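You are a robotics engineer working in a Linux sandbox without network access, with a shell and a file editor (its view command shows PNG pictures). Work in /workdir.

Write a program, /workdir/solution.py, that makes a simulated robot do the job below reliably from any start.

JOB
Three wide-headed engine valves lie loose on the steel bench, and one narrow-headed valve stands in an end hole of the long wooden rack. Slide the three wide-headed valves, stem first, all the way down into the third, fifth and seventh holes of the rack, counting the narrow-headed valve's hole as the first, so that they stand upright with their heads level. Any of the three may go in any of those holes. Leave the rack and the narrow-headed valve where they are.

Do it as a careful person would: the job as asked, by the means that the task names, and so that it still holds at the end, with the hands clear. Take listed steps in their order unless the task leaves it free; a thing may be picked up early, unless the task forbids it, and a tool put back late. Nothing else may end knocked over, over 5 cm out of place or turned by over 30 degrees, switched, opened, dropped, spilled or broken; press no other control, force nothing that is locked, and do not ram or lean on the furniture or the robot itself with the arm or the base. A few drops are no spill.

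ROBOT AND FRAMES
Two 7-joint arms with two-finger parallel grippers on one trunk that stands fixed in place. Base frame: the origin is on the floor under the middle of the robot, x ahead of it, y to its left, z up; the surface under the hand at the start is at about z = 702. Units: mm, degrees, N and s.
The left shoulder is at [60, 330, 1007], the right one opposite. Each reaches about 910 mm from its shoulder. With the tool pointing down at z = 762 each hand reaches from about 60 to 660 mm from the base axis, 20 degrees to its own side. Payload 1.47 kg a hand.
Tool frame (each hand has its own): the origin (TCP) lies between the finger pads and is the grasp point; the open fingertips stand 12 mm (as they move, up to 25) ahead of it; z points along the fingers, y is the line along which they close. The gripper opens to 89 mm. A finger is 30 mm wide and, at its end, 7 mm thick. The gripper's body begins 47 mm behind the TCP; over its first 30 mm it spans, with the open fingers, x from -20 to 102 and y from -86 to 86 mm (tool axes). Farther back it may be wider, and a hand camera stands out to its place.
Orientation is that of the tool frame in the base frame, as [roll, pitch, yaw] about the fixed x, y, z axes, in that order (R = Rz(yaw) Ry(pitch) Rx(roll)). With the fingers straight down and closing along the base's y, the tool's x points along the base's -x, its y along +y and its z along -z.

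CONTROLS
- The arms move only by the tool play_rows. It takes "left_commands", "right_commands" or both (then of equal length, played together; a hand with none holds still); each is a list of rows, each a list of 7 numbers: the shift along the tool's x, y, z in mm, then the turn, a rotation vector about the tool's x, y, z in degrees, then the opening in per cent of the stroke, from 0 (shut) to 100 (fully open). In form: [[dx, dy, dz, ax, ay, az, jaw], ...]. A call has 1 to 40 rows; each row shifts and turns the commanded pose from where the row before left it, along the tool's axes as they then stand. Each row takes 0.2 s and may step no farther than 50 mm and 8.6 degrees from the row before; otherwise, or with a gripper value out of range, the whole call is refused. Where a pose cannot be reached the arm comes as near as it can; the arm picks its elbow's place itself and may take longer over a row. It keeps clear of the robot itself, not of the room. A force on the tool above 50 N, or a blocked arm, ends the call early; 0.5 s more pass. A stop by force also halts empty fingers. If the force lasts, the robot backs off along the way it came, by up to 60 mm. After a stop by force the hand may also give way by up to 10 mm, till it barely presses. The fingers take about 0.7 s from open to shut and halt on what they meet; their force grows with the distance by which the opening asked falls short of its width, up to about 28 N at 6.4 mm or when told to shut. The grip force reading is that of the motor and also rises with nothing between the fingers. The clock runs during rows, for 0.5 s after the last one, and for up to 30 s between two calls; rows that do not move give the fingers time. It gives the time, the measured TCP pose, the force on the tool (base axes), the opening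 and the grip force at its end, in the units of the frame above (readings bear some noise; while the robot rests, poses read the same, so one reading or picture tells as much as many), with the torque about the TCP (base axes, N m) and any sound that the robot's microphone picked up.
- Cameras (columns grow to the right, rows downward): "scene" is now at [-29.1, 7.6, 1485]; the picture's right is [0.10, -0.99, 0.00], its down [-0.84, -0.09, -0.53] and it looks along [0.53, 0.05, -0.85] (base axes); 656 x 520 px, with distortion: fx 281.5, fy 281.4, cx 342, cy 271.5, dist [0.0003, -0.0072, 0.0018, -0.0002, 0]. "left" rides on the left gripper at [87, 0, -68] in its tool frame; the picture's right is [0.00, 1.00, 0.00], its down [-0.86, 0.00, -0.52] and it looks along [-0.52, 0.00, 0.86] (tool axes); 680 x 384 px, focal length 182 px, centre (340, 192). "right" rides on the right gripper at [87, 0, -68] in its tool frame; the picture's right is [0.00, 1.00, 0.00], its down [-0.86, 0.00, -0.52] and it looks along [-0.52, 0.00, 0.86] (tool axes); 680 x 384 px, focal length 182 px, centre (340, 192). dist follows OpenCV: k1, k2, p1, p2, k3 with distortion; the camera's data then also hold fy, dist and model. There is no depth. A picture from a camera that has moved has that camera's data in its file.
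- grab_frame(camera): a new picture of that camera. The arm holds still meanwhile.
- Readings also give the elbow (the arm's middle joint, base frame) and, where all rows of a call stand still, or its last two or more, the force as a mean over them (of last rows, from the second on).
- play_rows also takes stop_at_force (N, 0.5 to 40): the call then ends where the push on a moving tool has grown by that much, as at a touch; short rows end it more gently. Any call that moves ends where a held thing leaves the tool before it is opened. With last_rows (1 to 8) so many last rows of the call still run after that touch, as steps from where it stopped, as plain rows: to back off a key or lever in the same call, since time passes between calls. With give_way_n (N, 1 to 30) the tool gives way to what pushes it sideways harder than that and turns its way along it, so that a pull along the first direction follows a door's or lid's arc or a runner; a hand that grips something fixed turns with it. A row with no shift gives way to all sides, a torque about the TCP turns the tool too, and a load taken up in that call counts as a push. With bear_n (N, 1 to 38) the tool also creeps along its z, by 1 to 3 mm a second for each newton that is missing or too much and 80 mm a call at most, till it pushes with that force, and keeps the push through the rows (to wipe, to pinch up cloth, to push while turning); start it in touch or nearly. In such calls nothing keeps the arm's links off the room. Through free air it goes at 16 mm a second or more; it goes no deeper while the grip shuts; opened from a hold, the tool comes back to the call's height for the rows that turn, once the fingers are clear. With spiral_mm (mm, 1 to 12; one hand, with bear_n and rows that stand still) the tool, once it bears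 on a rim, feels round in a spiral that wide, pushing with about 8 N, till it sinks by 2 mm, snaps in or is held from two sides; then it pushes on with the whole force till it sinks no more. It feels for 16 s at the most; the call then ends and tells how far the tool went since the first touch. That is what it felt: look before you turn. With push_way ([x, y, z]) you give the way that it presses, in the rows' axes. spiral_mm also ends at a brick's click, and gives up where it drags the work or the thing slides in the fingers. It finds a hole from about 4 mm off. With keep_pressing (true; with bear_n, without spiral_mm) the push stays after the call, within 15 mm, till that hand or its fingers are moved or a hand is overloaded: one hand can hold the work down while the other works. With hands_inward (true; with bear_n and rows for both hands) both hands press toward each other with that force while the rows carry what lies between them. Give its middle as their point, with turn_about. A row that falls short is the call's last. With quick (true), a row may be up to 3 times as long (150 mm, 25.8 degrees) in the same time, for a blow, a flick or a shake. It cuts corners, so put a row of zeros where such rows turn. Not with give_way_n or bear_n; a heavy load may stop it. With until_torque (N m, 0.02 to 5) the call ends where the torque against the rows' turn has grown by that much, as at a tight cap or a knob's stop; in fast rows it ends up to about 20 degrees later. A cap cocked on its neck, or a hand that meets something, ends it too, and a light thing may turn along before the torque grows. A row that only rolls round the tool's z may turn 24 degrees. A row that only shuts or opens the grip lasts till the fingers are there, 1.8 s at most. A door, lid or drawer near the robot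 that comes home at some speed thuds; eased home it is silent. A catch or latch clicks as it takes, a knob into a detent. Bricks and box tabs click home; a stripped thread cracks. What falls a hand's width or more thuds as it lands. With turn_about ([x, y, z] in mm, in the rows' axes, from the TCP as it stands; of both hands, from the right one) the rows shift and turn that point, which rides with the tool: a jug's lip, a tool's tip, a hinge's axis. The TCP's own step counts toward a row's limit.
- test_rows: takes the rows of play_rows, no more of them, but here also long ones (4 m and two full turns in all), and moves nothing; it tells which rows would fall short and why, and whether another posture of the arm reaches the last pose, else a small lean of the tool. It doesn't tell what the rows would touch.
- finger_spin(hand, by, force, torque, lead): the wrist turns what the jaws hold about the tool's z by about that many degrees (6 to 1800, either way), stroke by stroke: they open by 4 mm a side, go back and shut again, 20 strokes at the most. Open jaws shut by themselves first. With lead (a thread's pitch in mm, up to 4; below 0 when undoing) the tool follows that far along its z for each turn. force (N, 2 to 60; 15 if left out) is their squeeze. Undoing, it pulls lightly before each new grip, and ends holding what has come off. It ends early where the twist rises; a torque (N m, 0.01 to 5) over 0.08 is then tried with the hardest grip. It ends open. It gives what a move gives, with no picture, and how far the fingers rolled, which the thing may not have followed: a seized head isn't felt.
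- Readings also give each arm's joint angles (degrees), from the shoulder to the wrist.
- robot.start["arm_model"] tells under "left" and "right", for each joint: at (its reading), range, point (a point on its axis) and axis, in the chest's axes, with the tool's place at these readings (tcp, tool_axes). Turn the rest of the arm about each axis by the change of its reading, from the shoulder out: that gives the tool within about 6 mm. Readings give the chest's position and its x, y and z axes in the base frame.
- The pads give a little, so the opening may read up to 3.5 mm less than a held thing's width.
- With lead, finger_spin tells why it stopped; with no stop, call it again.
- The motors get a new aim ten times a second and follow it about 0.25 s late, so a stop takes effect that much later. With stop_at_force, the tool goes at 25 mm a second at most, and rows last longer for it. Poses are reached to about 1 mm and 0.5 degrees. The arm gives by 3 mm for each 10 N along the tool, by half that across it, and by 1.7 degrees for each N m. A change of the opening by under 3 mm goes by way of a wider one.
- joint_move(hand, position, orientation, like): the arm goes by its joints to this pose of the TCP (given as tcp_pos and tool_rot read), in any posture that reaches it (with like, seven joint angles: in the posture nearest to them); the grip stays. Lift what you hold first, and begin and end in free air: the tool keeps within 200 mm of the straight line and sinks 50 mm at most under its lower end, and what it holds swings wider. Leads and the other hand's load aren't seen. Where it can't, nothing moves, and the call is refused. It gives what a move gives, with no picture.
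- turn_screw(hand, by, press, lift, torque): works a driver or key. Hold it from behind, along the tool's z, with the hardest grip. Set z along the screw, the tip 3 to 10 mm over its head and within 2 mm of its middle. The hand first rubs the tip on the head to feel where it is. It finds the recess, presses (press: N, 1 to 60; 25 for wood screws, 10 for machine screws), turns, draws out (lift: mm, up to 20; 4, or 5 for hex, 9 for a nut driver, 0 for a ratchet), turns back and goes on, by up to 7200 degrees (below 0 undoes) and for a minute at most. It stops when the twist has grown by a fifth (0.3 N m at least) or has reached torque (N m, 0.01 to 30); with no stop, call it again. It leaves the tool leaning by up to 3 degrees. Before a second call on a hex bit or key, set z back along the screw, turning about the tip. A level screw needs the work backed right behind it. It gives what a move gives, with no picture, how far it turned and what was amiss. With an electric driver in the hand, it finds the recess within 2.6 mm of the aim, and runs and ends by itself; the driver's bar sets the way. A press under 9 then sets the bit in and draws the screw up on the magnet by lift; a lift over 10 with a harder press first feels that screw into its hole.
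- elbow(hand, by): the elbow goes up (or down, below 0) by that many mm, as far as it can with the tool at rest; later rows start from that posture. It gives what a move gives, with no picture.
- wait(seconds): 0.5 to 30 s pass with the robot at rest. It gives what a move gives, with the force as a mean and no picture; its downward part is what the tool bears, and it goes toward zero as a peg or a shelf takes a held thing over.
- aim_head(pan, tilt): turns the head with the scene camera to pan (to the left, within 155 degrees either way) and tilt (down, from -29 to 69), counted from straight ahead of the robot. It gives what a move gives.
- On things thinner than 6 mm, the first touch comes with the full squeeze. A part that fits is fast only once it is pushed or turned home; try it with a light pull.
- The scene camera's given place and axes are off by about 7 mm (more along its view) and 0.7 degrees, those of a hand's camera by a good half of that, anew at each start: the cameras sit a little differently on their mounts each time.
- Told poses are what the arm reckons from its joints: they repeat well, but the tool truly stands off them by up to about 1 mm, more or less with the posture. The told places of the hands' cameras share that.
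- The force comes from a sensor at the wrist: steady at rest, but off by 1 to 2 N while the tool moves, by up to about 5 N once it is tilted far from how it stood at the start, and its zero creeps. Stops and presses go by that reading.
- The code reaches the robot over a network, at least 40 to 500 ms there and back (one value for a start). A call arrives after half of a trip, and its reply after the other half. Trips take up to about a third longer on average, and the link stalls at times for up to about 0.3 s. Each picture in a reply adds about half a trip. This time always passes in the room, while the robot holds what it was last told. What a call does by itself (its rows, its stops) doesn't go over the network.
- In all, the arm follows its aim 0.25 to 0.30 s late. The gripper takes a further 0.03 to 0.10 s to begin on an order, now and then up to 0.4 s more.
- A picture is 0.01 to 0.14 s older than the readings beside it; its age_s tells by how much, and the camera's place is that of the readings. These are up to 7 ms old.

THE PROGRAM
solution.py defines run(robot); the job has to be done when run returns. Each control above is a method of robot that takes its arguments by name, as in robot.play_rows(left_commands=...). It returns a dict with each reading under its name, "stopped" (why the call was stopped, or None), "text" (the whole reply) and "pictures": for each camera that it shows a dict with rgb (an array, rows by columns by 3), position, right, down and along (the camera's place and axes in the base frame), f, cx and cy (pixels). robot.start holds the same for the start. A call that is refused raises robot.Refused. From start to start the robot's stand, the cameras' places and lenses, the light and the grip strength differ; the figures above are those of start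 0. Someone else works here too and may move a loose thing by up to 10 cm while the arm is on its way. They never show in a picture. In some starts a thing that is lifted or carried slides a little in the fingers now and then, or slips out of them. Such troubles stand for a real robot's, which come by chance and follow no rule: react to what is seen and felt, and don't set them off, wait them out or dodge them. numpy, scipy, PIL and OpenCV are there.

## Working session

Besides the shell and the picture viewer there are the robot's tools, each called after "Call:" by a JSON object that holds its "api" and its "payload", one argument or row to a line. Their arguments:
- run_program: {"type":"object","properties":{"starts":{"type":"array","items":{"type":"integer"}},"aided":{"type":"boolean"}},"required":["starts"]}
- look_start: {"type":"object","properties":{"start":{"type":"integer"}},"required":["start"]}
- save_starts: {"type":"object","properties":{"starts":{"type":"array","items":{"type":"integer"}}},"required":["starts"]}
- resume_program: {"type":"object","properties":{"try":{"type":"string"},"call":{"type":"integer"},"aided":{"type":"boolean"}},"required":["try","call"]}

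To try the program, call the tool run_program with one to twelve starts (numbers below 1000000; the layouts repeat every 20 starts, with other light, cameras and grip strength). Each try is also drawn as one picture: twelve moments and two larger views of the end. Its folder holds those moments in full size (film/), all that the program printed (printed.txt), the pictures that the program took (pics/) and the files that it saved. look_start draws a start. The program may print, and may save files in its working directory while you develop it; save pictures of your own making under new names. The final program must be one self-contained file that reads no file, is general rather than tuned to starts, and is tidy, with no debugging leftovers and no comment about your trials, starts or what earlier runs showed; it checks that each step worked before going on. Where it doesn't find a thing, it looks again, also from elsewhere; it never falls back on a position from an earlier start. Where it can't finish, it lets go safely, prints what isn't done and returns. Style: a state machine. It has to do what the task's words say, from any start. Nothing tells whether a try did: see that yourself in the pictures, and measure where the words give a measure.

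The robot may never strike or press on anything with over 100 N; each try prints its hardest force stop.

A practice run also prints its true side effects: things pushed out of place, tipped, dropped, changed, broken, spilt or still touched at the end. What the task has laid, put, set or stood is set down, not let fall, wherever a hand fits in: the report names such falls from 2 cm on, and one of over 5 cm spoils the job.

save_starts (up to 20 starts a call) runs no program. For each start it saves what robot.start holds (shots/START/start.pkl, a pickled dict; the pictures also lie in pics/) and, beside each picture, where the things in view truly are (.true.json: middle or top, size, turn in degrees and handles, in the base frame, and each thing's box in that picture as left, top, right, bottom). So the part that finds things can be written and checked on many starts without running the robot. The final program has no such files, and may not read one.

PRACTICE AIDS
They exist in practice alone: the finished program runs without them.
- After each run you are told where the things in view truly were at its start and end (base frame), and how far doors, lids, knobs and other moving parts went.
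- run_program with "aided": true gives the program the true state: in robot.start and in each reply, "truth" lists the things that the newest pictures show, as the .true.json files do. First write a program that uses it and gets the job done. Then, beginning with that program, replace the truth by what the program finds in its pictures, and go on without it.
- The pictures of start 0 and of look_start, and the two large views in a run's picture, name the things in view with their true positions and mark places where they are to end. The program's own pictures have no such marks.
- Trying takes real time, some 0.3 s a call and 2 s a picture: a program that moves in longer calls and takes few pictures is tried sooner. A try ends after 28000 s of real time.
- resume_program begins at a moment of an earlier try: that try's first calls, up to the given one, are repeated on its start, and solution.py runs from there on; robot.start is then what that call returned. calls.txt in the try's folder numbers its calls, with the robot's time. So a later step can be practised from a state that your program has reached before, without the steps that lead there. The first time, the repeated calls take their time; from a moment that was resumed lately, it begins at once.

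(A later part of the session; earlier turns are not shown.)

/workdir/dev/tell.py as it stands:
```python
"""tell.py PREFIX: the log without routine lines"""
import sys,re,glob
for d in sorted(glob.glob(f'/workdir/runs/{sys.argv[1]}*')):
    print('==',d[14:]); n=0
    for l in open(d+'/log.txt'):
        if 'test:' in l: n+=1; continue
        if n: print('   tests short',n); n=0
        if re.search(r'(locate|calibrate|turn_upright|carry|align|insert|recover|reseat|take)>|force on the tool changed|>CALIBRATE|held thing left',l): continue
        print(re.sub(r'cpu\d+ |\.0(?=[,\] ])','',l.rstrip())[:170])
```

Call:
{"api": "resume_program", "payload": {
  "try": "runs/023_start10",
  "call": 214,
  "aided": true
}}

```text
start 10: the program ran to its end; ended at 730 s after 137 calls; force stops 0; side effects: none; picture: runs/029_start10/film.png
truly, at the start (base frame, mm): inlet valve middle [404.0, 167.0, 714.0], turned -64.0 degrees; rack hole 3 top [530.0, 120.0, 710.0], turned 180.0 degrees; inlet valve middle [404.0, 47.0, 714.0], turned -64.0 degrees; rack hole 5 top [530.0, 24.0, 710.0], turned 180.0 degrees; inlet valve middle [404.0, -73.0, 714.0], turned -64.0 degrees; rack hole 7 top [530.0, -72.0, 710.0], turned 180.0 degrees; exhaust valve middle [530.0, 216.0, 775.0], turned 180.0 degrees; cam bearing cap middle [613.0, 209.0, 713.0], turned 179.0 degrees; cam bearing cap middle [618.0, 251.0, 713.0], turned -179.0 degrees; cam bearing cap middle [617.0, 167.0, 713.0], turned 179.0 degrees; wooden valve rack middle [530.0, 48.0, 727.0], turned 180.0 degrees; cam bearing cap middle [616.0, 293.0, 713.0], turned -178.0 degrees; cam bearing cap middle [615.0, 125.0, 713.0], turned 180.0 degrees; valve stem seal middle [584.0, 346.0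, 712.0], turned 180.0 degrees; valve stem seal middle [615.0, 346.0, 712.0], turned 180.0 degrees; valve stem seal middle [599.0, 370.0, 712.0], turned 180.0 degrees
truly, at the end (base frame, mm): inlet valve middle [530.0, 120.0, 775.0], turned -149.0 degrees; rack hole 3 top [530.0, 120.0, 710.0], turned -180.0 degrees; inlet valve middle [531.0, 24.0, 775.0], turned 151.0 degrees; rack hole 5 top [530.0, 24.0, 710.0], turned -180.0 degrees; inlet valve middle [643.0, 215.0, 725.0], turned 14.0 degrees; rack hole 7 top [530.0, -72.0, 710.0], turned -180.0 degrees; cream rag middle [802.0, -121.0, 838.0], its own corners [[813.0, -70.0, 820.0], [744.0, -95.0, 843.0], [789.0, -161.0, 815.0], [851.0, -125.0, 834.0]], 53% lying open; wooden valve rack middle [530.0, 48.0, 727.0], turned -180.0 degrees; third valve guide middle [837.0, -218.0, 839.0], slid to 0.0 (shut 0.0, open 1.0); cam bearing cap middle [613.0, 124.0, 713.0], turned 179.0 degrees; exhaust valve middle [530.0, 216.0, 775.0], turned -180.0 degrees; cam bearing cap middle [617.0, 167.0, 713.0], turned -180.0 degrees; fourth valve guide middle [843.0, -266.0, 839.0], slid to 0.0 (shut 0.0, open 1.0); valve stem seal middle [584.0, 394.0, 712.0], turned 180.0 degrees; wire brush middle [580.0, 575.0, 722.0], turned -90.0 degrees; valve stem seal middle [584.0, 346.0, 712.0], turned 180.0 degrees
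truly, parts that move: second valve guide slides from 0 (shut) to 1 (open) mm: 0 at the start, 0 to 0 on the way, 0 at the end; third valve guide slides from 0 (shut) to 1 (open) mm: 0 at the start, 0 to 0 on the way, 0 at the end; fourth valve guide slides from 0 (shut) to 1 (open) mm: 0 at the start, 0 to 0 on the way, 0 at the end
Not done: no valve stands in hole 7. no loose valve was found that a hand can take
```

Call:
{"api": "resume_program", "payload": {
  "try": "runs/023_start13",
  "call": 181,
  "aided": true
}}

```text
start 13: the program ran to its end; ended at 748 s after 160 calls; force stops 0; side effects: none; picture: runs/030_start13/film.png
truly, at the start (base frame, mm): inlet valve middle [354.0, 117.0, 714.0], turned -64.0 degrees; rack hole 3 top [480.0, 70.0, 710.0], turned 180.0 degrees; inlet valve middle [354.0, -3.0, 714.0], turned -64.0 degrees; rack hole 5 top [480.0, -26.0, 710.0], turned 180.0 degrees; inlet valve middle [354.0, -123.0, 714.0], turned -64.0 degrees; rack hole 7 top [480.0, -122.0, 710.0], turned 180.0 degrees; cream rag middle [752.0, -171.0, 838.0], its own corners [[763.0, -120.0, 820.0], [694.0, -145.0, 843.0], [739.0, -211.0, 815.0], [801.0, -175.0, 834.0]], 53% lying open; second valve guide middle [782.0, -219.0, 839.0], slid to 0.0 (shut 0.0, open 1.0); third valve guide middle [787.0, -268.0, 839.0], slid to 0.0 (shut 0.0, open 1.0); fourth valve guide middle [793.0, -316.0, 839.0], slid to 0.0 (shut 0.0, open 1.0); exhaust valve middle [480.0, 166.0, 775.0], turned 180.0 degrees; fifth valve guide middle [798.0, -365.0, 839.0], slid to 0.0 (shut 0.0, open 1.0); cylinder head middle [804.0, -335.0, 806.0], turned -174.0 degrees; sixth valve guide middle [803.0, -414.0, 839.0], slid to 0.0 (shut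 0.0, open 1.0); seventh valve guide middle [808.0, -462.0, 839.0], slid to 0.0 (shut 0.0, open 1.0); cam bearing cap middle [568.0, 201.0, 713.0], turned -179.0 degrees
truly, at the end (base frame, mm): inlet valve middle [481.0, 69.0, 775.0], turned -27.0 degrees; rack hole 3 top [480.0, 70.0, 710.0], turned 180.0 degrees; inlet valve middle [481.0, -27.0, 775.0], turned 148.0 degrees; inlet valve middle [480.0, -124.0, 775.0], turned 1.0 degrees; rack hole 7 top [480.0, -122.0, 710.0], turned 180.0 degrees; exhaust valve middle [480.0, 166.0, 775.0], turned 180.0 degrees; wooden valve rack middle [480.0, -2.0, 727.0], turned 180.0 degrees; wire brush middle [530.0, 525.0, 722.0], turned -90.0 degrees; cam bearing cap middle [565.0, 75.0, 713.0], turned 180.0 degrees; cam bearing cap middle [567.0, 117.0, 713.0], turned 179.0 degrees; valve stem seal middle [534.0, 344.0, 712.0], turned 180.0 degrees; cam bearing cap middle [563.0, 159.0, 713.0], turned 179.0 degrees; valve stem seal middle [549.0, 320.0, 712.0], turned 180.0 degrees; valve stem seal middle [565.0, 344.0, 712.0], turned 180.0 degrees; valve stem seal middle [534.0, 296.0, 712.0], turned 180.0 degrees; seal tray middle [565.0, 320.0, 709.0], turned 180.0 degrees
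truly, parts that move: second valve guide slides from 0 (shut) to 1 (open) mm: 0 at the start, 0 to 0 on the way, 0 at the end; third valve guide slides from 0 (shut) to 1 (open) mm: 0 at the start, 0 to 0 on the way, 0 at the end; fourth valve guide slides from 0 (shut) to 1 (open) mm: 0 at the start, 0 to 0 on the way, 0 at the end; fifth valve guide slides from 0 (shut) to 1 (open) mm: 0 at the start, 0 to 0 on the way, 0 at the end; sixth valve guide slides from 0 (shut) to 1 (open) mm: 0 at the start, 0 to 0 on the way, 0 at the end; seventh valve guide slides from 0 (shut) to 1 (open) mm: 0 at the start, 0 to 0 on the way, 0 at the end
Done: the three wide-headed valves stand in holes 3, 5 and 7.
```

```bash
cd /workdir/dev; python3 tell.py 029 | cut -c1-150; python3 tell.py 030 | cut -c1-150
```

```text
== 029_start10
   REFUSED joint_move it found no way there; nothing moved
   REFUSED joint_move it found no way there; nothing moved
481 survey>CHOOSE p4-7 filled [] lying [351.1  42. ]h74 [467.1 -97.2]h-60
497 inspect>PLAN p8-8 [350.4  42.4] h73 t83 direct roll 0 jaw 36 hole 3 true [350, 44, 714] t83
535 release>SURVEY p14-14 true [530, 120, 775] t0
   REFUSED joint_move it found no way there; nothing moved
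   REFUSED joint_move it found no way there; nothing moved
564 survey>CHOOSE p15-18 filled [3] lying [466.7 -97.6]h-60
582 inspect>PLAN p19-19 [468.5 -98.2] h-60 t83 direct roll 0 jaw 36 hole 5 true [468, -99, 714] t83
619 release>SURVEY p26-26 true [531, 24, 775] t0
   REFUSED joint_move it found no way there; nothing moved
   REFUSED joint_move it found no way there; nothing moved
651 survey>CHOOSE p27-30 filled [3, 5] lying
651 choose TROUBLE no loose valve was found that a hand can take pics 31-30
   REFUSED joint_move it found no way there; nothing moved
   REFUSED joint_move it found no way there; nothing moved
688 survey>CHOOSE p31-34 filled [3, 5] lying
688 choose TROUBLE no loose valve was found that a hand can take pics 35-34
   REFUSED joint_move it found no way there; nothing moved
   REFUSED joint_move it found no way there; nothing moved
724 survey>CHOOSE p35-38 filled [3, 5] lying
724 choose TROUBLE no loose valve was found that a hand can take pics 39-38
== 030_start13
427 survey>CHOOSE p4-4 filled [] lying [427.   84.3]h142t60 [358.4  56.1]h2 [418.8 -52.3]h7t109
   REFUSED joint_move it found no way there; nothing moved
435 inspect>CHOOSE p5-4 [418.8 -52.3] h7 t109 INDIRECT roll 0 jaw 36 hole 3 true [418, -51, 744] t111
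456 survey>CHOOSE p8-8 filled [] lying [425.2  85. ]h141t60 [358.1  56.6]h1 [417.6 -52.2]h7t109
475 inspect>PLAN p9-9 [420.6 -51.6] h7 t109 INDIRECT roll 0 jaw 36 hole 7 true [418, -51, 744] t111
511 move_into_open>SURVEY p10-9 cpu0
515 survey>CHOOSE p10-10 filled [] lying [355.2 -62.5]h78 [426.8  84.2]h142t60 [358.2  56.3]h2
529 inspect>PLAN p11-11 [425.1  83.9] h142 t60 INDIRECT roll 0 jaw 24 hole 7 true [424, 84, 738] t60
562 move_into_open>SURVEY p12-11 cpu0
568 survey>CHOOSE p12-12 filled [] lying [355.8 -61.6]h78 [358.9 135.7]h106 [357.5  55.8]h-2
584 inspect>PLAN p13-13 [354.5 -63.1] h78 t83 direct roll 0 jaw 36 hole 7 true [356, -62, 714] t83
617 release>SURVEY p19-19 true [480, -124, 775] t0
621 survey>CHOOSE p20-20 filled [7] lying [357.7 136.3]h107 [358.5  56.4]h1
640 inspect>PLAN p21-21 [356.8  55.7] h1 t83 direct roll 0 jaw 36 hole 5 true [357, 57, 714] t83
676 release>SURVEY p27-27 true [481, -27, 775] t0
680 survey>CHOOSE p28-28 filled [5, 7] lying [359.4 134.9]h106
706 inspect>PLAN p29-29 [353.8 135.3] h107 t83 direct roll 0 jaw 36 hole 3 true [356, 137, 714] t83
744 release>SURVEY p35-35 true [481, 69, 775] t0
748 survey>FINISH p36-36 filled [3, 5, 7] lying
```

```bash
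cd /workdir; ls; ls dev dev/src; wc -l dev/src/*.py; cat dev/build.sh
```

```text
dev
pics
runs
shots
solution.py
start0
dev:
base.py
brief.py
build.sh
drops.py
e1.py
e2.py
e3.py
e4.py
e5.py
ed.py
held.pkl
kin.py
lib.py
loose.pkl
mk_held.py
mk_set.py
mont.py
slips.py
src
story.py
t_face.py
t_glint.py
t_glint2.py
t_held.py
t_held2.py
t_hole.py
t_inhole.py
t_kin.py
t_kin2.py
t_kin3.py
t_loose.py
t_lying.py
t_mc.py
t_rack.py
t_rel.py
t_show.py
t_stand.py
tail_dev.py
tell.py
v_close.py
v_fit.py
v_guess.py
v_held.py
v_lying.py
v_rack.py
v_tip.py
v_wide.py
x_drop.py
x_drop2.py
x_drop3.py
x_drop4.py
x_face.py
x_map.py
x_push.py
x_release.py

dev/src:
10_head.py
20_view.py
30_rack.py
40_lying.py
50_upright.py
60_arm.py
70_plan.py
80_job.py
  211 dev/src/10_head.py
  165 dev/src/20_view.py
  109 dev/src/30_rack.py
  189 dev/src/40_lying.py
  157 dev/src/50_upright.py
  140 dev/src/60_arm.py
  244 dev/src/70_plan.py
  435 dev/src/80_job.py
 1650 total
#!/bin/bash
cd /workdir/dev
if [ "$1" = final ]; then cat src/*.py > ../solution.py; else cat src/*.py tail_dev.py $2 > ../solution.py; fi
python3 -m py_compile ../solution.py && rm -rf ../__pycache__ && wc -l ../solution.py
```

```bash
cd /workdir/dev; cat src/10_head.py src/20_view.py src/30_rack.py
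```

```text
"""Stand three loose inlet valves in holes 3, 5 and 7 of a wooden rack.

A hand grips a lying valve by the stem, just under the head, turns it upright
close over the bench and carries it with the head above level fingers. The
hand's camera then shows head, tip and hole in one picture, by which the tip is
steered into the hole. Units: mm, degrees, N; places are in the base frame.
"""
from dataclasses import dataclass, replace
from enum import Enum, auto
from functools import cached_property
from itertools import islice, product

import cv2
import numpy as np
from scipy.ndimage import map_coordinates
from scipy.optimize import least_squares
from scipy.spatial.transform import Rotation

# The parts.
BENCH_Z = 702.0
RACK_SIZE = np.array([385.0, 60.0, 50.0])
HOLE_COUNT, HOLE_PITCH, HOLE_DEPTH, HOLE_RADIUS = 8, 48.0, 42.0, 4.5
WANTED_HOLES = (3, 5, 7)
VALVE_LENGTH, STEM_RADIUS, HEAD_RADIUS = 131.0, 3.5, 20.0
FACE_RADIUS, NARROW_FACE_RADIUS = 19.0, 16.0
LYING_HEIGHT, LYING_TILT = 11.8, 82.7  # Of its middle, and of its stem from straight down.
FACE_DOWN = 179.9  # The tilt of a valve that stands on its face; it still has a heading.
GRIP_AT = 36.0  # From the face: clear of the neck, and near the valve's centre of mass.
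UP = np.array([0.0, 0.0, 1.0])


# ---------------------------------------------------------------- geometry

def unit(vector):
    vector = np.asarray(vector, float)
    return vector / np.linalg.norm(vector, axis=-1, keepdims=True)


def direction(heading, tilt=90.0):
    """Unit vector that leans from straight down by `tilt` toward `heading`."""
    heading, tilt = np.radians(heading), np.radians(tilt)
    return np.array([np.sin(tilt) * np.cos(heading), np.sin(tilt) * np.sin(heading),
                     -np.cos(tilt)])


def hold_axes(heading, pitch=0.0, roll=0.0):
    """Tool axes for a stem that points toward `heading`, with the camera on the head's side.
    At pitch 0 the fingers point down, at 90 they are level and the camera is on top."""
    x, z = -direction(heading, 90 - pitch), direction(heading + 180, pitch)
    return np.column_stack([x, np.cross(z, x), z]) @ turn([roll, 0, 0])


def heading_of(vector):
    return np.degrees(np.arctan2(vector[1], vector[0]))


def wrapped(angle):
    return (angle + 180.0) % 360.0 - 180.0


def turn(rotation_vector):
    return Rotation.from_rotvec(rotation_vector, degrees=True).as_matrix()


def turn_of(matrix):
    return Rotation.from_matrix(matrix).as_rotvec(degrees=True)


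def square_to(axis):
    """Two unit vectors square to `axis` and to each other."""
    first = unit(np.cross(axis, UP if abs(axis[2]) < 0.9 else [1.0, 0.0, 0.0]))
    return first, np.cross(axis, first)


def circle(centre, axis, radius, count):
    first, second = square_to(axis)
    angles = np.linspace(0, 2 * np.pi, count, endpoint=False)[:, None]
    return centre + radius * (np.cos(angles) * first + np.sin(angles) * second)


@dataclass
class Pose:
    """A frame: its origin, and its axes as columns."""
    origin: np.ndarray
    axes: np.ndarray

    def to_base(self, points):
        return np.asarray(points) @ self.axes.T + self.origin

    def to_local(self, points):
        return (np.asarray(points) - self.origin) @ self.axes

    def shifted(self, shift):
        return Pose(self.origin + shift, self.axes)

    def is_near(self, other, distance, angle):
        return (np.linalg.norm(self.origin - other.origin) < distance
                and np.linalg.norm(turn_of(self.axes.T @ other.axes)) < angle)


@dataclass(eq=False)
class Valve:
    """A valve, by the middle of its face and the direction of its stem."""
    face: np.ndarray
    axis: np.ndarray

    @classmethod
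    def about(cls, middle, heading, tilt):
        axis = direction(heading, tilt)
        return cls(middle - axis * VALVE_LENGTH / 2, axis)

    @classmethod
    def lying(cls, middle, heading, bench):
        return cls.about(np.append(middle[:2], bench + LYING_HEIGHT), heading, LYING_TILT)

    def at(self, distance):
        return self.face + np.multiply.outer(distance, self.axis)

    @property
    def tip(self):
        return self.at(VALVE_LENGTH)

    @property
    def middle(self):
        return self.at(VALVE_LENGTH / 2)

    @property
    def heading(self):
        return heading_of(self.axis)

    @property
    def tilt(self):
        return np.degrees(np.arccos(np.clip(-self.axis[2], -1, 1)))

    @property
    def lies_flat(self):
        """Whether it touches the bench with its tip and the rim of its head."""
        return max(self.face[2], self.tip[2]) < BENCH_Z + 1.5 * HEAD_RADIUS

    @property
    def is_face_down(self):
        return self.tilt > FACE_DOWN - 10

    @property
    def frame(self):
        return Pose(self.face, hold_axes(self.heading, 90 - self.tilt))

    def is_near(self, other, distance, angle):
        return (np.linalg.norm(self.middle - other.middle) < distance
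                and self.axis @ other.axis > np.cos(np.radians(angle)))

    def to_base(self, pose):
        return Valve(pose.to_base(self.face), pose.axes @ self.axis)

    def to_local(self, pose):
        return Valve(pose.to_local(self.face), self.axis @ pose.axes)

    def surface(self):
        """Points spread over the valve."""
        return np.vstack([circle(self.at(1.5), self.axis, HEAD_RADIUS, 12),
                          self.at(np.linspace(10, VALVE_LENGTH, 16))])

    def distance(self, points):
        """Distance of points from the valve, taken as a disc and a rod."""
        offset = points - self.face
        along = offset @ self.axis
        radial = np.linalg.norm(offset - along[..., None] * self.axis, axis=-1)
        gaps = [np.hypot(np.maximum(np.maximum(-along, along - length), 0),
                         np.maximum(radial - radius, 0))
                for length, radius in ((5, HEAD_RADIUS), (12, 11), (VALVE_LENGTH, STEM_RADIUS))]
        return np.min(gaps, axis=0)


@dataclass
class Rack:
    """The rack; `heading` is the direction in which its holes are counted."""
    x: float
    y: float
    heading: float
    bench: float = BENCH_Z

    @property
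    def pose(self):
        return Pose(np.array([self.x, self.y, self.bench + RACK_SIZE[2] / 2]),
                    turn(UP * self.heading))

    @property
    def top(self):
        return self.bench + RACK_SIZE[2]

    @property
    def front(self):
        """Level direction from the rack toward the robot's side of it."""
        side = direction(self.heading + 90)
        return side if side[0] < 0 else -side

    def hole(self, number):
        """The middle of a hole's mouth."""
        along = (number - (HOLE_COUNT + 1) / 2) * HOLE_PITCH
        return self.pose.to_base([along, 0, RACK_SIZE[2] / 2])

    def seated(self, number):
        """A valve that stands all the way down in a hole."""
        return Valve(self.hole(number) + UP * (VALVE_LENGTH - HOLE_DEPTH), -UP)

    def corners(self):
        return self.pose.to_base(np.array(list(product((-0.5, 0.5), repeat=3))) * RACK_SIZE)

    def distance(self, points):
        outside = np.abs(self.pose.to_local(points)) - RACK_SIZE / 2
        return np.linalg.norm(np.maximum(outside, 0), axis=-1) + np.minimum(outside.max(-1), 0)


# ---------------------------------------------------------------- pictures

EDGE_BINS = 18
CROSS = cv2.getStructuringElement(cv2.MORPH_CROSS, (3, 3))


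class View:
    """A picture with its camera. `mount` corrects the camera's told place: a shift
    and a turn in its own axes. `opening` is that of the fingers in a hand's picture."""

    def __init__(self, picture, mount=np.zeros(6), opening=None):
        self.rgb = picture["rgb"].astype(np.float32)
        self.grey = self.rgb.mean(axis=2)
        axes = np.column_stack([picture["right"], picture["down"], picture["along"]])
        self.told = Pose(np.array(picture["position"], float),
                         Rotation.from_matrix(axes).as_matrix())
        self.focal = np.array([picture["f"], picture.get("fy", picture["f"])], float)
        self.centre = np.array([picture["cx"], picture["cy"]], float)
        self.distortion = np.array(picture.get("dist", np.zeros(5)), float)
        self.set_mount(mount)
        self.clear = self.clear_of_hand(opening)
        self.wood = self.wood_colour()

    def set_mount(self, mount):
        self.pose = Pose(self.told.to_base(mount[:3]), self.told.axes @ turn(mount[3:]))

    def clear_of_hand(self, opening):
        """1 where the picture isn't covered by the hand that carries the camera."""
        clear = np.ones(self.grey.shape, np.uint8)
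        if opening is not None:
            gap, tip = opening * 0.85, 203 + opening * 0.2
            finger = np.array([(gap - 6, tip), (gap + 22, tip), (gap * 1.2 + 42, 265),
                               (gap * 1.1 + 80, 300), (gap * 1.1 + 175, 330), (gap * 1.1 + 190, 400),
                               (0, 400), (0, 330), (gap * 1.2 - 12, 330)])
            for side in (-1, 1):
                outline = finger * (side, 1) + (self.centre[0], 0)
                cv2.fillPoly(clear, [outline.astype(np.int32)], 0)
        return clear

    @cached_property
    def wooden(self):
        return (self.wood > 0.4 * self.grey + 5).astype(np.float32)

    def wood_colour(self):
        """Red over blue, with the picture's grey as zero."""
        red, blue = self.rgb[..., 0], self.rgb[..., 2]
        lit = (self.grey > 60) & (self.grey < 235) & (np.abs(red - blue) < 0.3 * self.grey)
        cast = np.median(red[lit] / blue[lit]) if lit.any() else 1.0
        return red - cast * blue

    @cached_property
    def shade(self):
        """Brightness on a scale on which equal contrasts make equal steps."""
        return blurred(np.log(self.grey + 20), 0.7)

    @cached_property
    def edges(self):
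        """For each direction of the normal, how plainly each pixel lies on an edge."""
        slope = slope_of(self.shade)
        return np.array([cv2.dilate(np.abs(edge_strength(slope, heading, 0.045)), CROSS)
                         for heading in np.arange(EDGE_BINS) * 180 / EDGE_BINS])

    @cached_property
    def smooth(self):
        strong = np.linalg.norm(slope_of(self.shade), axis=-1) > 0.055
        return cv2.dilate(strong.astype(np.uint8), CROSS) == 0

    @cached_property
    def bare(self):
        """1 where the picture is smooth and about as bright as most of it: bare bench."""
        usual = np.median(self.shade[self.smooth & (self.clear > 0)])
        return (self.smooth & (self.shade > usual - 0.4)).astype(np.float32)

    def edge_evidence(self, pixels, normals):
        """From 0 to 1: an edge with that normal is there; 0.3 where the hand hides it."""
        bins = np.round(np.arctan2(normals[:, 1], normals[:, 0]) / np.pi * EDGE_BINS)
        columns, rows = np.moveaxis(np.round(pixels).astype(int), -1, 0)
        height, width = self.grey.shape
        found = self.edges[bins.astype(int) % EDGE_BINS,
                           rows.clip(0, height - 1), columns.clip(0, width - 1)]
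        return np.where(self.shows(pixels), found, 0.3)

    def project(self, points):
        local = self.pose.to_local(points)
        flat = local[..., :2] / np.maximum(local[..., 2:], 1.0)
        if self.distortion.any():
            k1, k2, p1, p2, k3 = self.distortion
            x, y = flat[..., 0], flat[..., 1]
            r2 = np.minimum(x * x + y * y, 3.0)
            radial = 1 + r2 * (k1 + r2 * (k2 + r2 * k3))
            flat = np.stack([x * radial + 2 * p1 * x * y + p2 * (r2 + 2 * x * x),
                             y * radial + 2 * p2 * x * y + p1 * (r2 + 2 * y * y)], axis=-1)
        return flat * self.focal + self.centre

    def at_height(self, pixel, height):
        """Where a pixel's line of sight meets a level (for a hand's camera)."""
        ray = self.pose.axes @ np.append((np.asarray(pixel) - self.centre) / self.focal, 1)
        return self.pose.origin + ray * (height - self.pose.origin[2]) / ray[2]

    def shows(self, pixels):
        return sample(self.clear, pixels, order=0, mode="constant") > 0

    def top_view(self, image, low, high, height, cell):
        """An image as seen from above on a level; its rows run along x. Also gives
        which cells are in sight, and their places."""
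        xs, ys = (np.arange(low[i], high[i], cell) for i in (0, 1))
        places = np.stack(np.meshgrid(xs, ys, [height], indexing="ij"), axis=-1)[:, :, 0]
        pixels = self.project(places)
        return sample(image, pixels), self.shows(pixels), places


def sample(image, pixels, order=1, mode="nearest"):
    pixels = np.asarray(pixels, float)
    flat = pixels.reshape(-1, 2)
    values = map_coordinates(image, [flat[:, 1], flat[:, 0]], order=order, mode=mode)
    return values.reshape(pixels.shape[:-1])


def blurred(image, sigma):
    return cv2.GaussianBlur(image, (0, 0), sigma)


def square_grid(count, cell):
    """Offsets of the cells of a square that reaches `count` cells from its middle."""
    steps = np.arange(-count, count + 1) * cell
    return np.stack(np.meshgrid(steps, steps, indexing="ij"), axis=-1)


def slope_of(image):
    return np.stack(np.gradient(image)[::-1], axis=-1)


def edge_strength(slope, heading, full):
    """From -1 to 1: how plainly an image falls or rises toward `heading`, and only so."""
    across = slope @ direction(heading)[:2]
    along = slope @ direction(heading + 90)[:2]
    strength = np.clip((np.abs(across) - 1.5 * np.abs(along)) / full * 1.3 - 0.3, 0, 1)
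    return (np.sign(across) * strength).astype(np.float32)


def normals_of(tangents):
    return unit(np.stack([tangents[..., 1], -tangents[..., 0]], axis=-1) + 1e-9)


def outward(ring):
    """Outward normals of a closed convex line of pixels."""
    normals = normals_of(np.roll(ring, -1, axis=0) - np.roll(ring, 1, axis=0))
    return normals * np.sign(np.sum(normals * (ring - ring.mean(axis=0))))


def steepest_rise(image, pixels, normals, reach):
    """Along each normal: the pixel where the image rises most steeply, and how steeply."""
    steps = np.arange(-reach, reach + 0.01, 0.25)
    lines = pixels[:, None] + steps[:, None] * normals[:, None]
    rise = (sample(image, lines + 0.75 * normals[:, None])
            - sample(image, lines - 0.75 * normals[:, None]))
    peak = rise.argmax(axis=1)
    strength = rise.max(axis=1)
    near = np.abs(steps - steps[peak][:, None]) <= 2
    weight = np.maximum(rise - 0.6 * strength[:, None], 0) * near + 1e-9
    offset = (weight * steps).sum(axis=1) / weight.sum(axis=1)
    inside = (peak > 0) & (peak < len(steps) - 1)
    return pixels + offset[:, None] * normals, strength * inside


# ---------------------------------------------------------------- finding the rack

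SEARCH_LOW, SEARCH_HIGH = np.array([270.0, -620.0]), np.array([900.0, 620.0])


def spot_rack(view, bench):
    """Rough place of a wood-coloured bar of the rack's size, or None."""
    cell = 5.0
    top, seen, places = view.top_view(view.wooden, SEARCH_LOW, SEARCH_HIGH, bench + 35, cell)
    top = np.where(seen, top, 0.3).astype(np.float32)
    offsets = square_grid(48, cell)
    best, rack = 0.55, None
    for heading in range(0, 180, 3):
        along = np.abs(offsets @ direction(heading)[:2]) - RACK_SIZE[0] / 2
        across = np.abs(offsets @ direction(heading + 90)[:2]) - RACK_SIZE[1] / 2
        gap = np.maximum(along, across)
        inside, around = gap < 0, (gap > 15) & (gap < 45)
        kernel = (inside / inside.sum() - around / around.sum()).astype(np.float32)
        score = cv2.filter2D(top, -1, kernel, borderType=cv2.BORDER_CONSTANT)
        peak = np.unravel_index(score.argmax(), score.shape)
        if score[peak] > best:
            best, rack = score[peak], Rack(*places[peak][:2], heading, bench)
    return rack


def rack_outline(view, rack):
    """Points of the rack's outline in its own frame, and their normals in the picture."""
    half = RACK_SIZE / 2
    eye = rack.pose.to_local(view.pose.origin)
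    points, normals = [], []
    for axis, signs in product(range(3), product((-1, 1), repeat=2)):
        others = [i for i in range(3) if i != axis]
        facing = np.array(signs) * eye[others] > half[others]
        if facing[0] == facing[1]:
            continue
        line = np.zeros((int(RACK_SIZE[axis] / (8 if axis == 0 else 3)), 3))
        line[:, others] = np.array(signs) * half[others]
        line[:, axis] = np.linspace(4 - half[axis], half[axis] - 4, len(line))
        pixels = view.project(rack.pose.to_base(line))
        normal = normals_of(pixels[-1] - pixels[0])
        normal *= np.sign(normal @ (pixels.mean(axis=0) - view.project(rack.pose.origin)))
        points.append(line)
        normals.append(np.tile(normal, (len(line), 1)))
    return np.vstack(points), np.vstack(normals)


def rack_edges(view, rack, reach):
    """Where the wood ends near the rack's outline: own points, pixels and normals."""
    points, normals = rack_outline(view, rack)
    pixels = view.project(rack.pose.to_base(points))
    wood = blurred(view.wood, 0.7)
    found, strength = steepest_rise(-wood, pixels, normals, reach)
    inner, outer = sample(wood, found - 3 * normals), sample(wood, found + 3 * normals)
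    inner_grey = sample(view.grey, found - 3 * normals)
    good = (view.shows(found + 3 * normals) & view.shows(found - 3 * normals)
            & (inner > 0.35 * inner_grey + 4) & (outer < 0.35 * inner) & (strength > 0.2 * inner))
    return points[good], found[good], normals[good]


def fit_rack(views, rack, ends, mount=None):
    """Fit the rack to its outline in the views, which must show so many of its ends. Given
    a mount, that of their camera and the bench's height are fitted as well. Returns the
    rack and the mount, or None."""
    values = np.array([rack.x, rack.y, rack.heading])
    expected, spread = values, np.array([30.0, 30.0, 10.0])
    if mount is not None:
        values = np.concatenate([values, [rack.bench], mount])
        expected = np.concatenate([expected, [BENCH_Z], np.zeros(6)])
        spread = np.concatenate([spread, [1.0], [2.5] * 3, [0.2] * 3])

    def model(values):
        if mount is None:
            return Rack(*values, rack.bench)
        for view in views:
            view.set_mount(values[4:])
        return Rack(*values[:4])

    def misses(values, edges):
        pose = model(values).pose
        return np.concatenate([np.sum((view.project(pose.to_base(points)) - found) * normals, 1)
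                               for view, (points, found, normals) in zip(views, edges)])

    def costs(values, edges, scale):
        miss = misses(values, edges)
        robust = np.sign(miss) * scale * np.sqrt(np.log1p((miss / scale) ** 2))
        return np.concatenate([robust, (values - expected) / spread])

    for reach in (14, 7, 3, 3):
        edges = [rack_edges(view, model(values), reach) for view in views]
        if sum(len(points) for points, _, _ in edges) < 30:
            return None
        values = least_squares(costs, values, args=(edges, reach / 5)).x
    close = np.abs(misses(values, edges)) < 1.2
    points = np.vstack([points for points, _, _ in edges])[close]
    ends_seen = sum(np.sum(side * points[:, 0] > RACK_SIZE[0] / 2 - 1) >= 8 for side in (-1, 1))
    if close.sum() < 35 * len(views) or ends_seen < ends or close.mean() < 0.7:
        return None
    return model(values), values[4:]


def rack_shadow(view, rack, margin):
    """1 where the rack covers the picture, widened or narrowed by `margin` pixels."""
    covered = np.zeros(view.grey.shape, np.uint8)
    corners = np.clip(view.project(rack.corners()), -3000, 3000).astype(np.int32)
    cv2.fillConvexPoly(covered, cv2.convexHull(corners), 1)
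    change = cv2.dilate if margin > 0 else cv2.erode
    return change(covered, np.ones((2 * abs(margin) + 1,) * 2, np.uint8))
```

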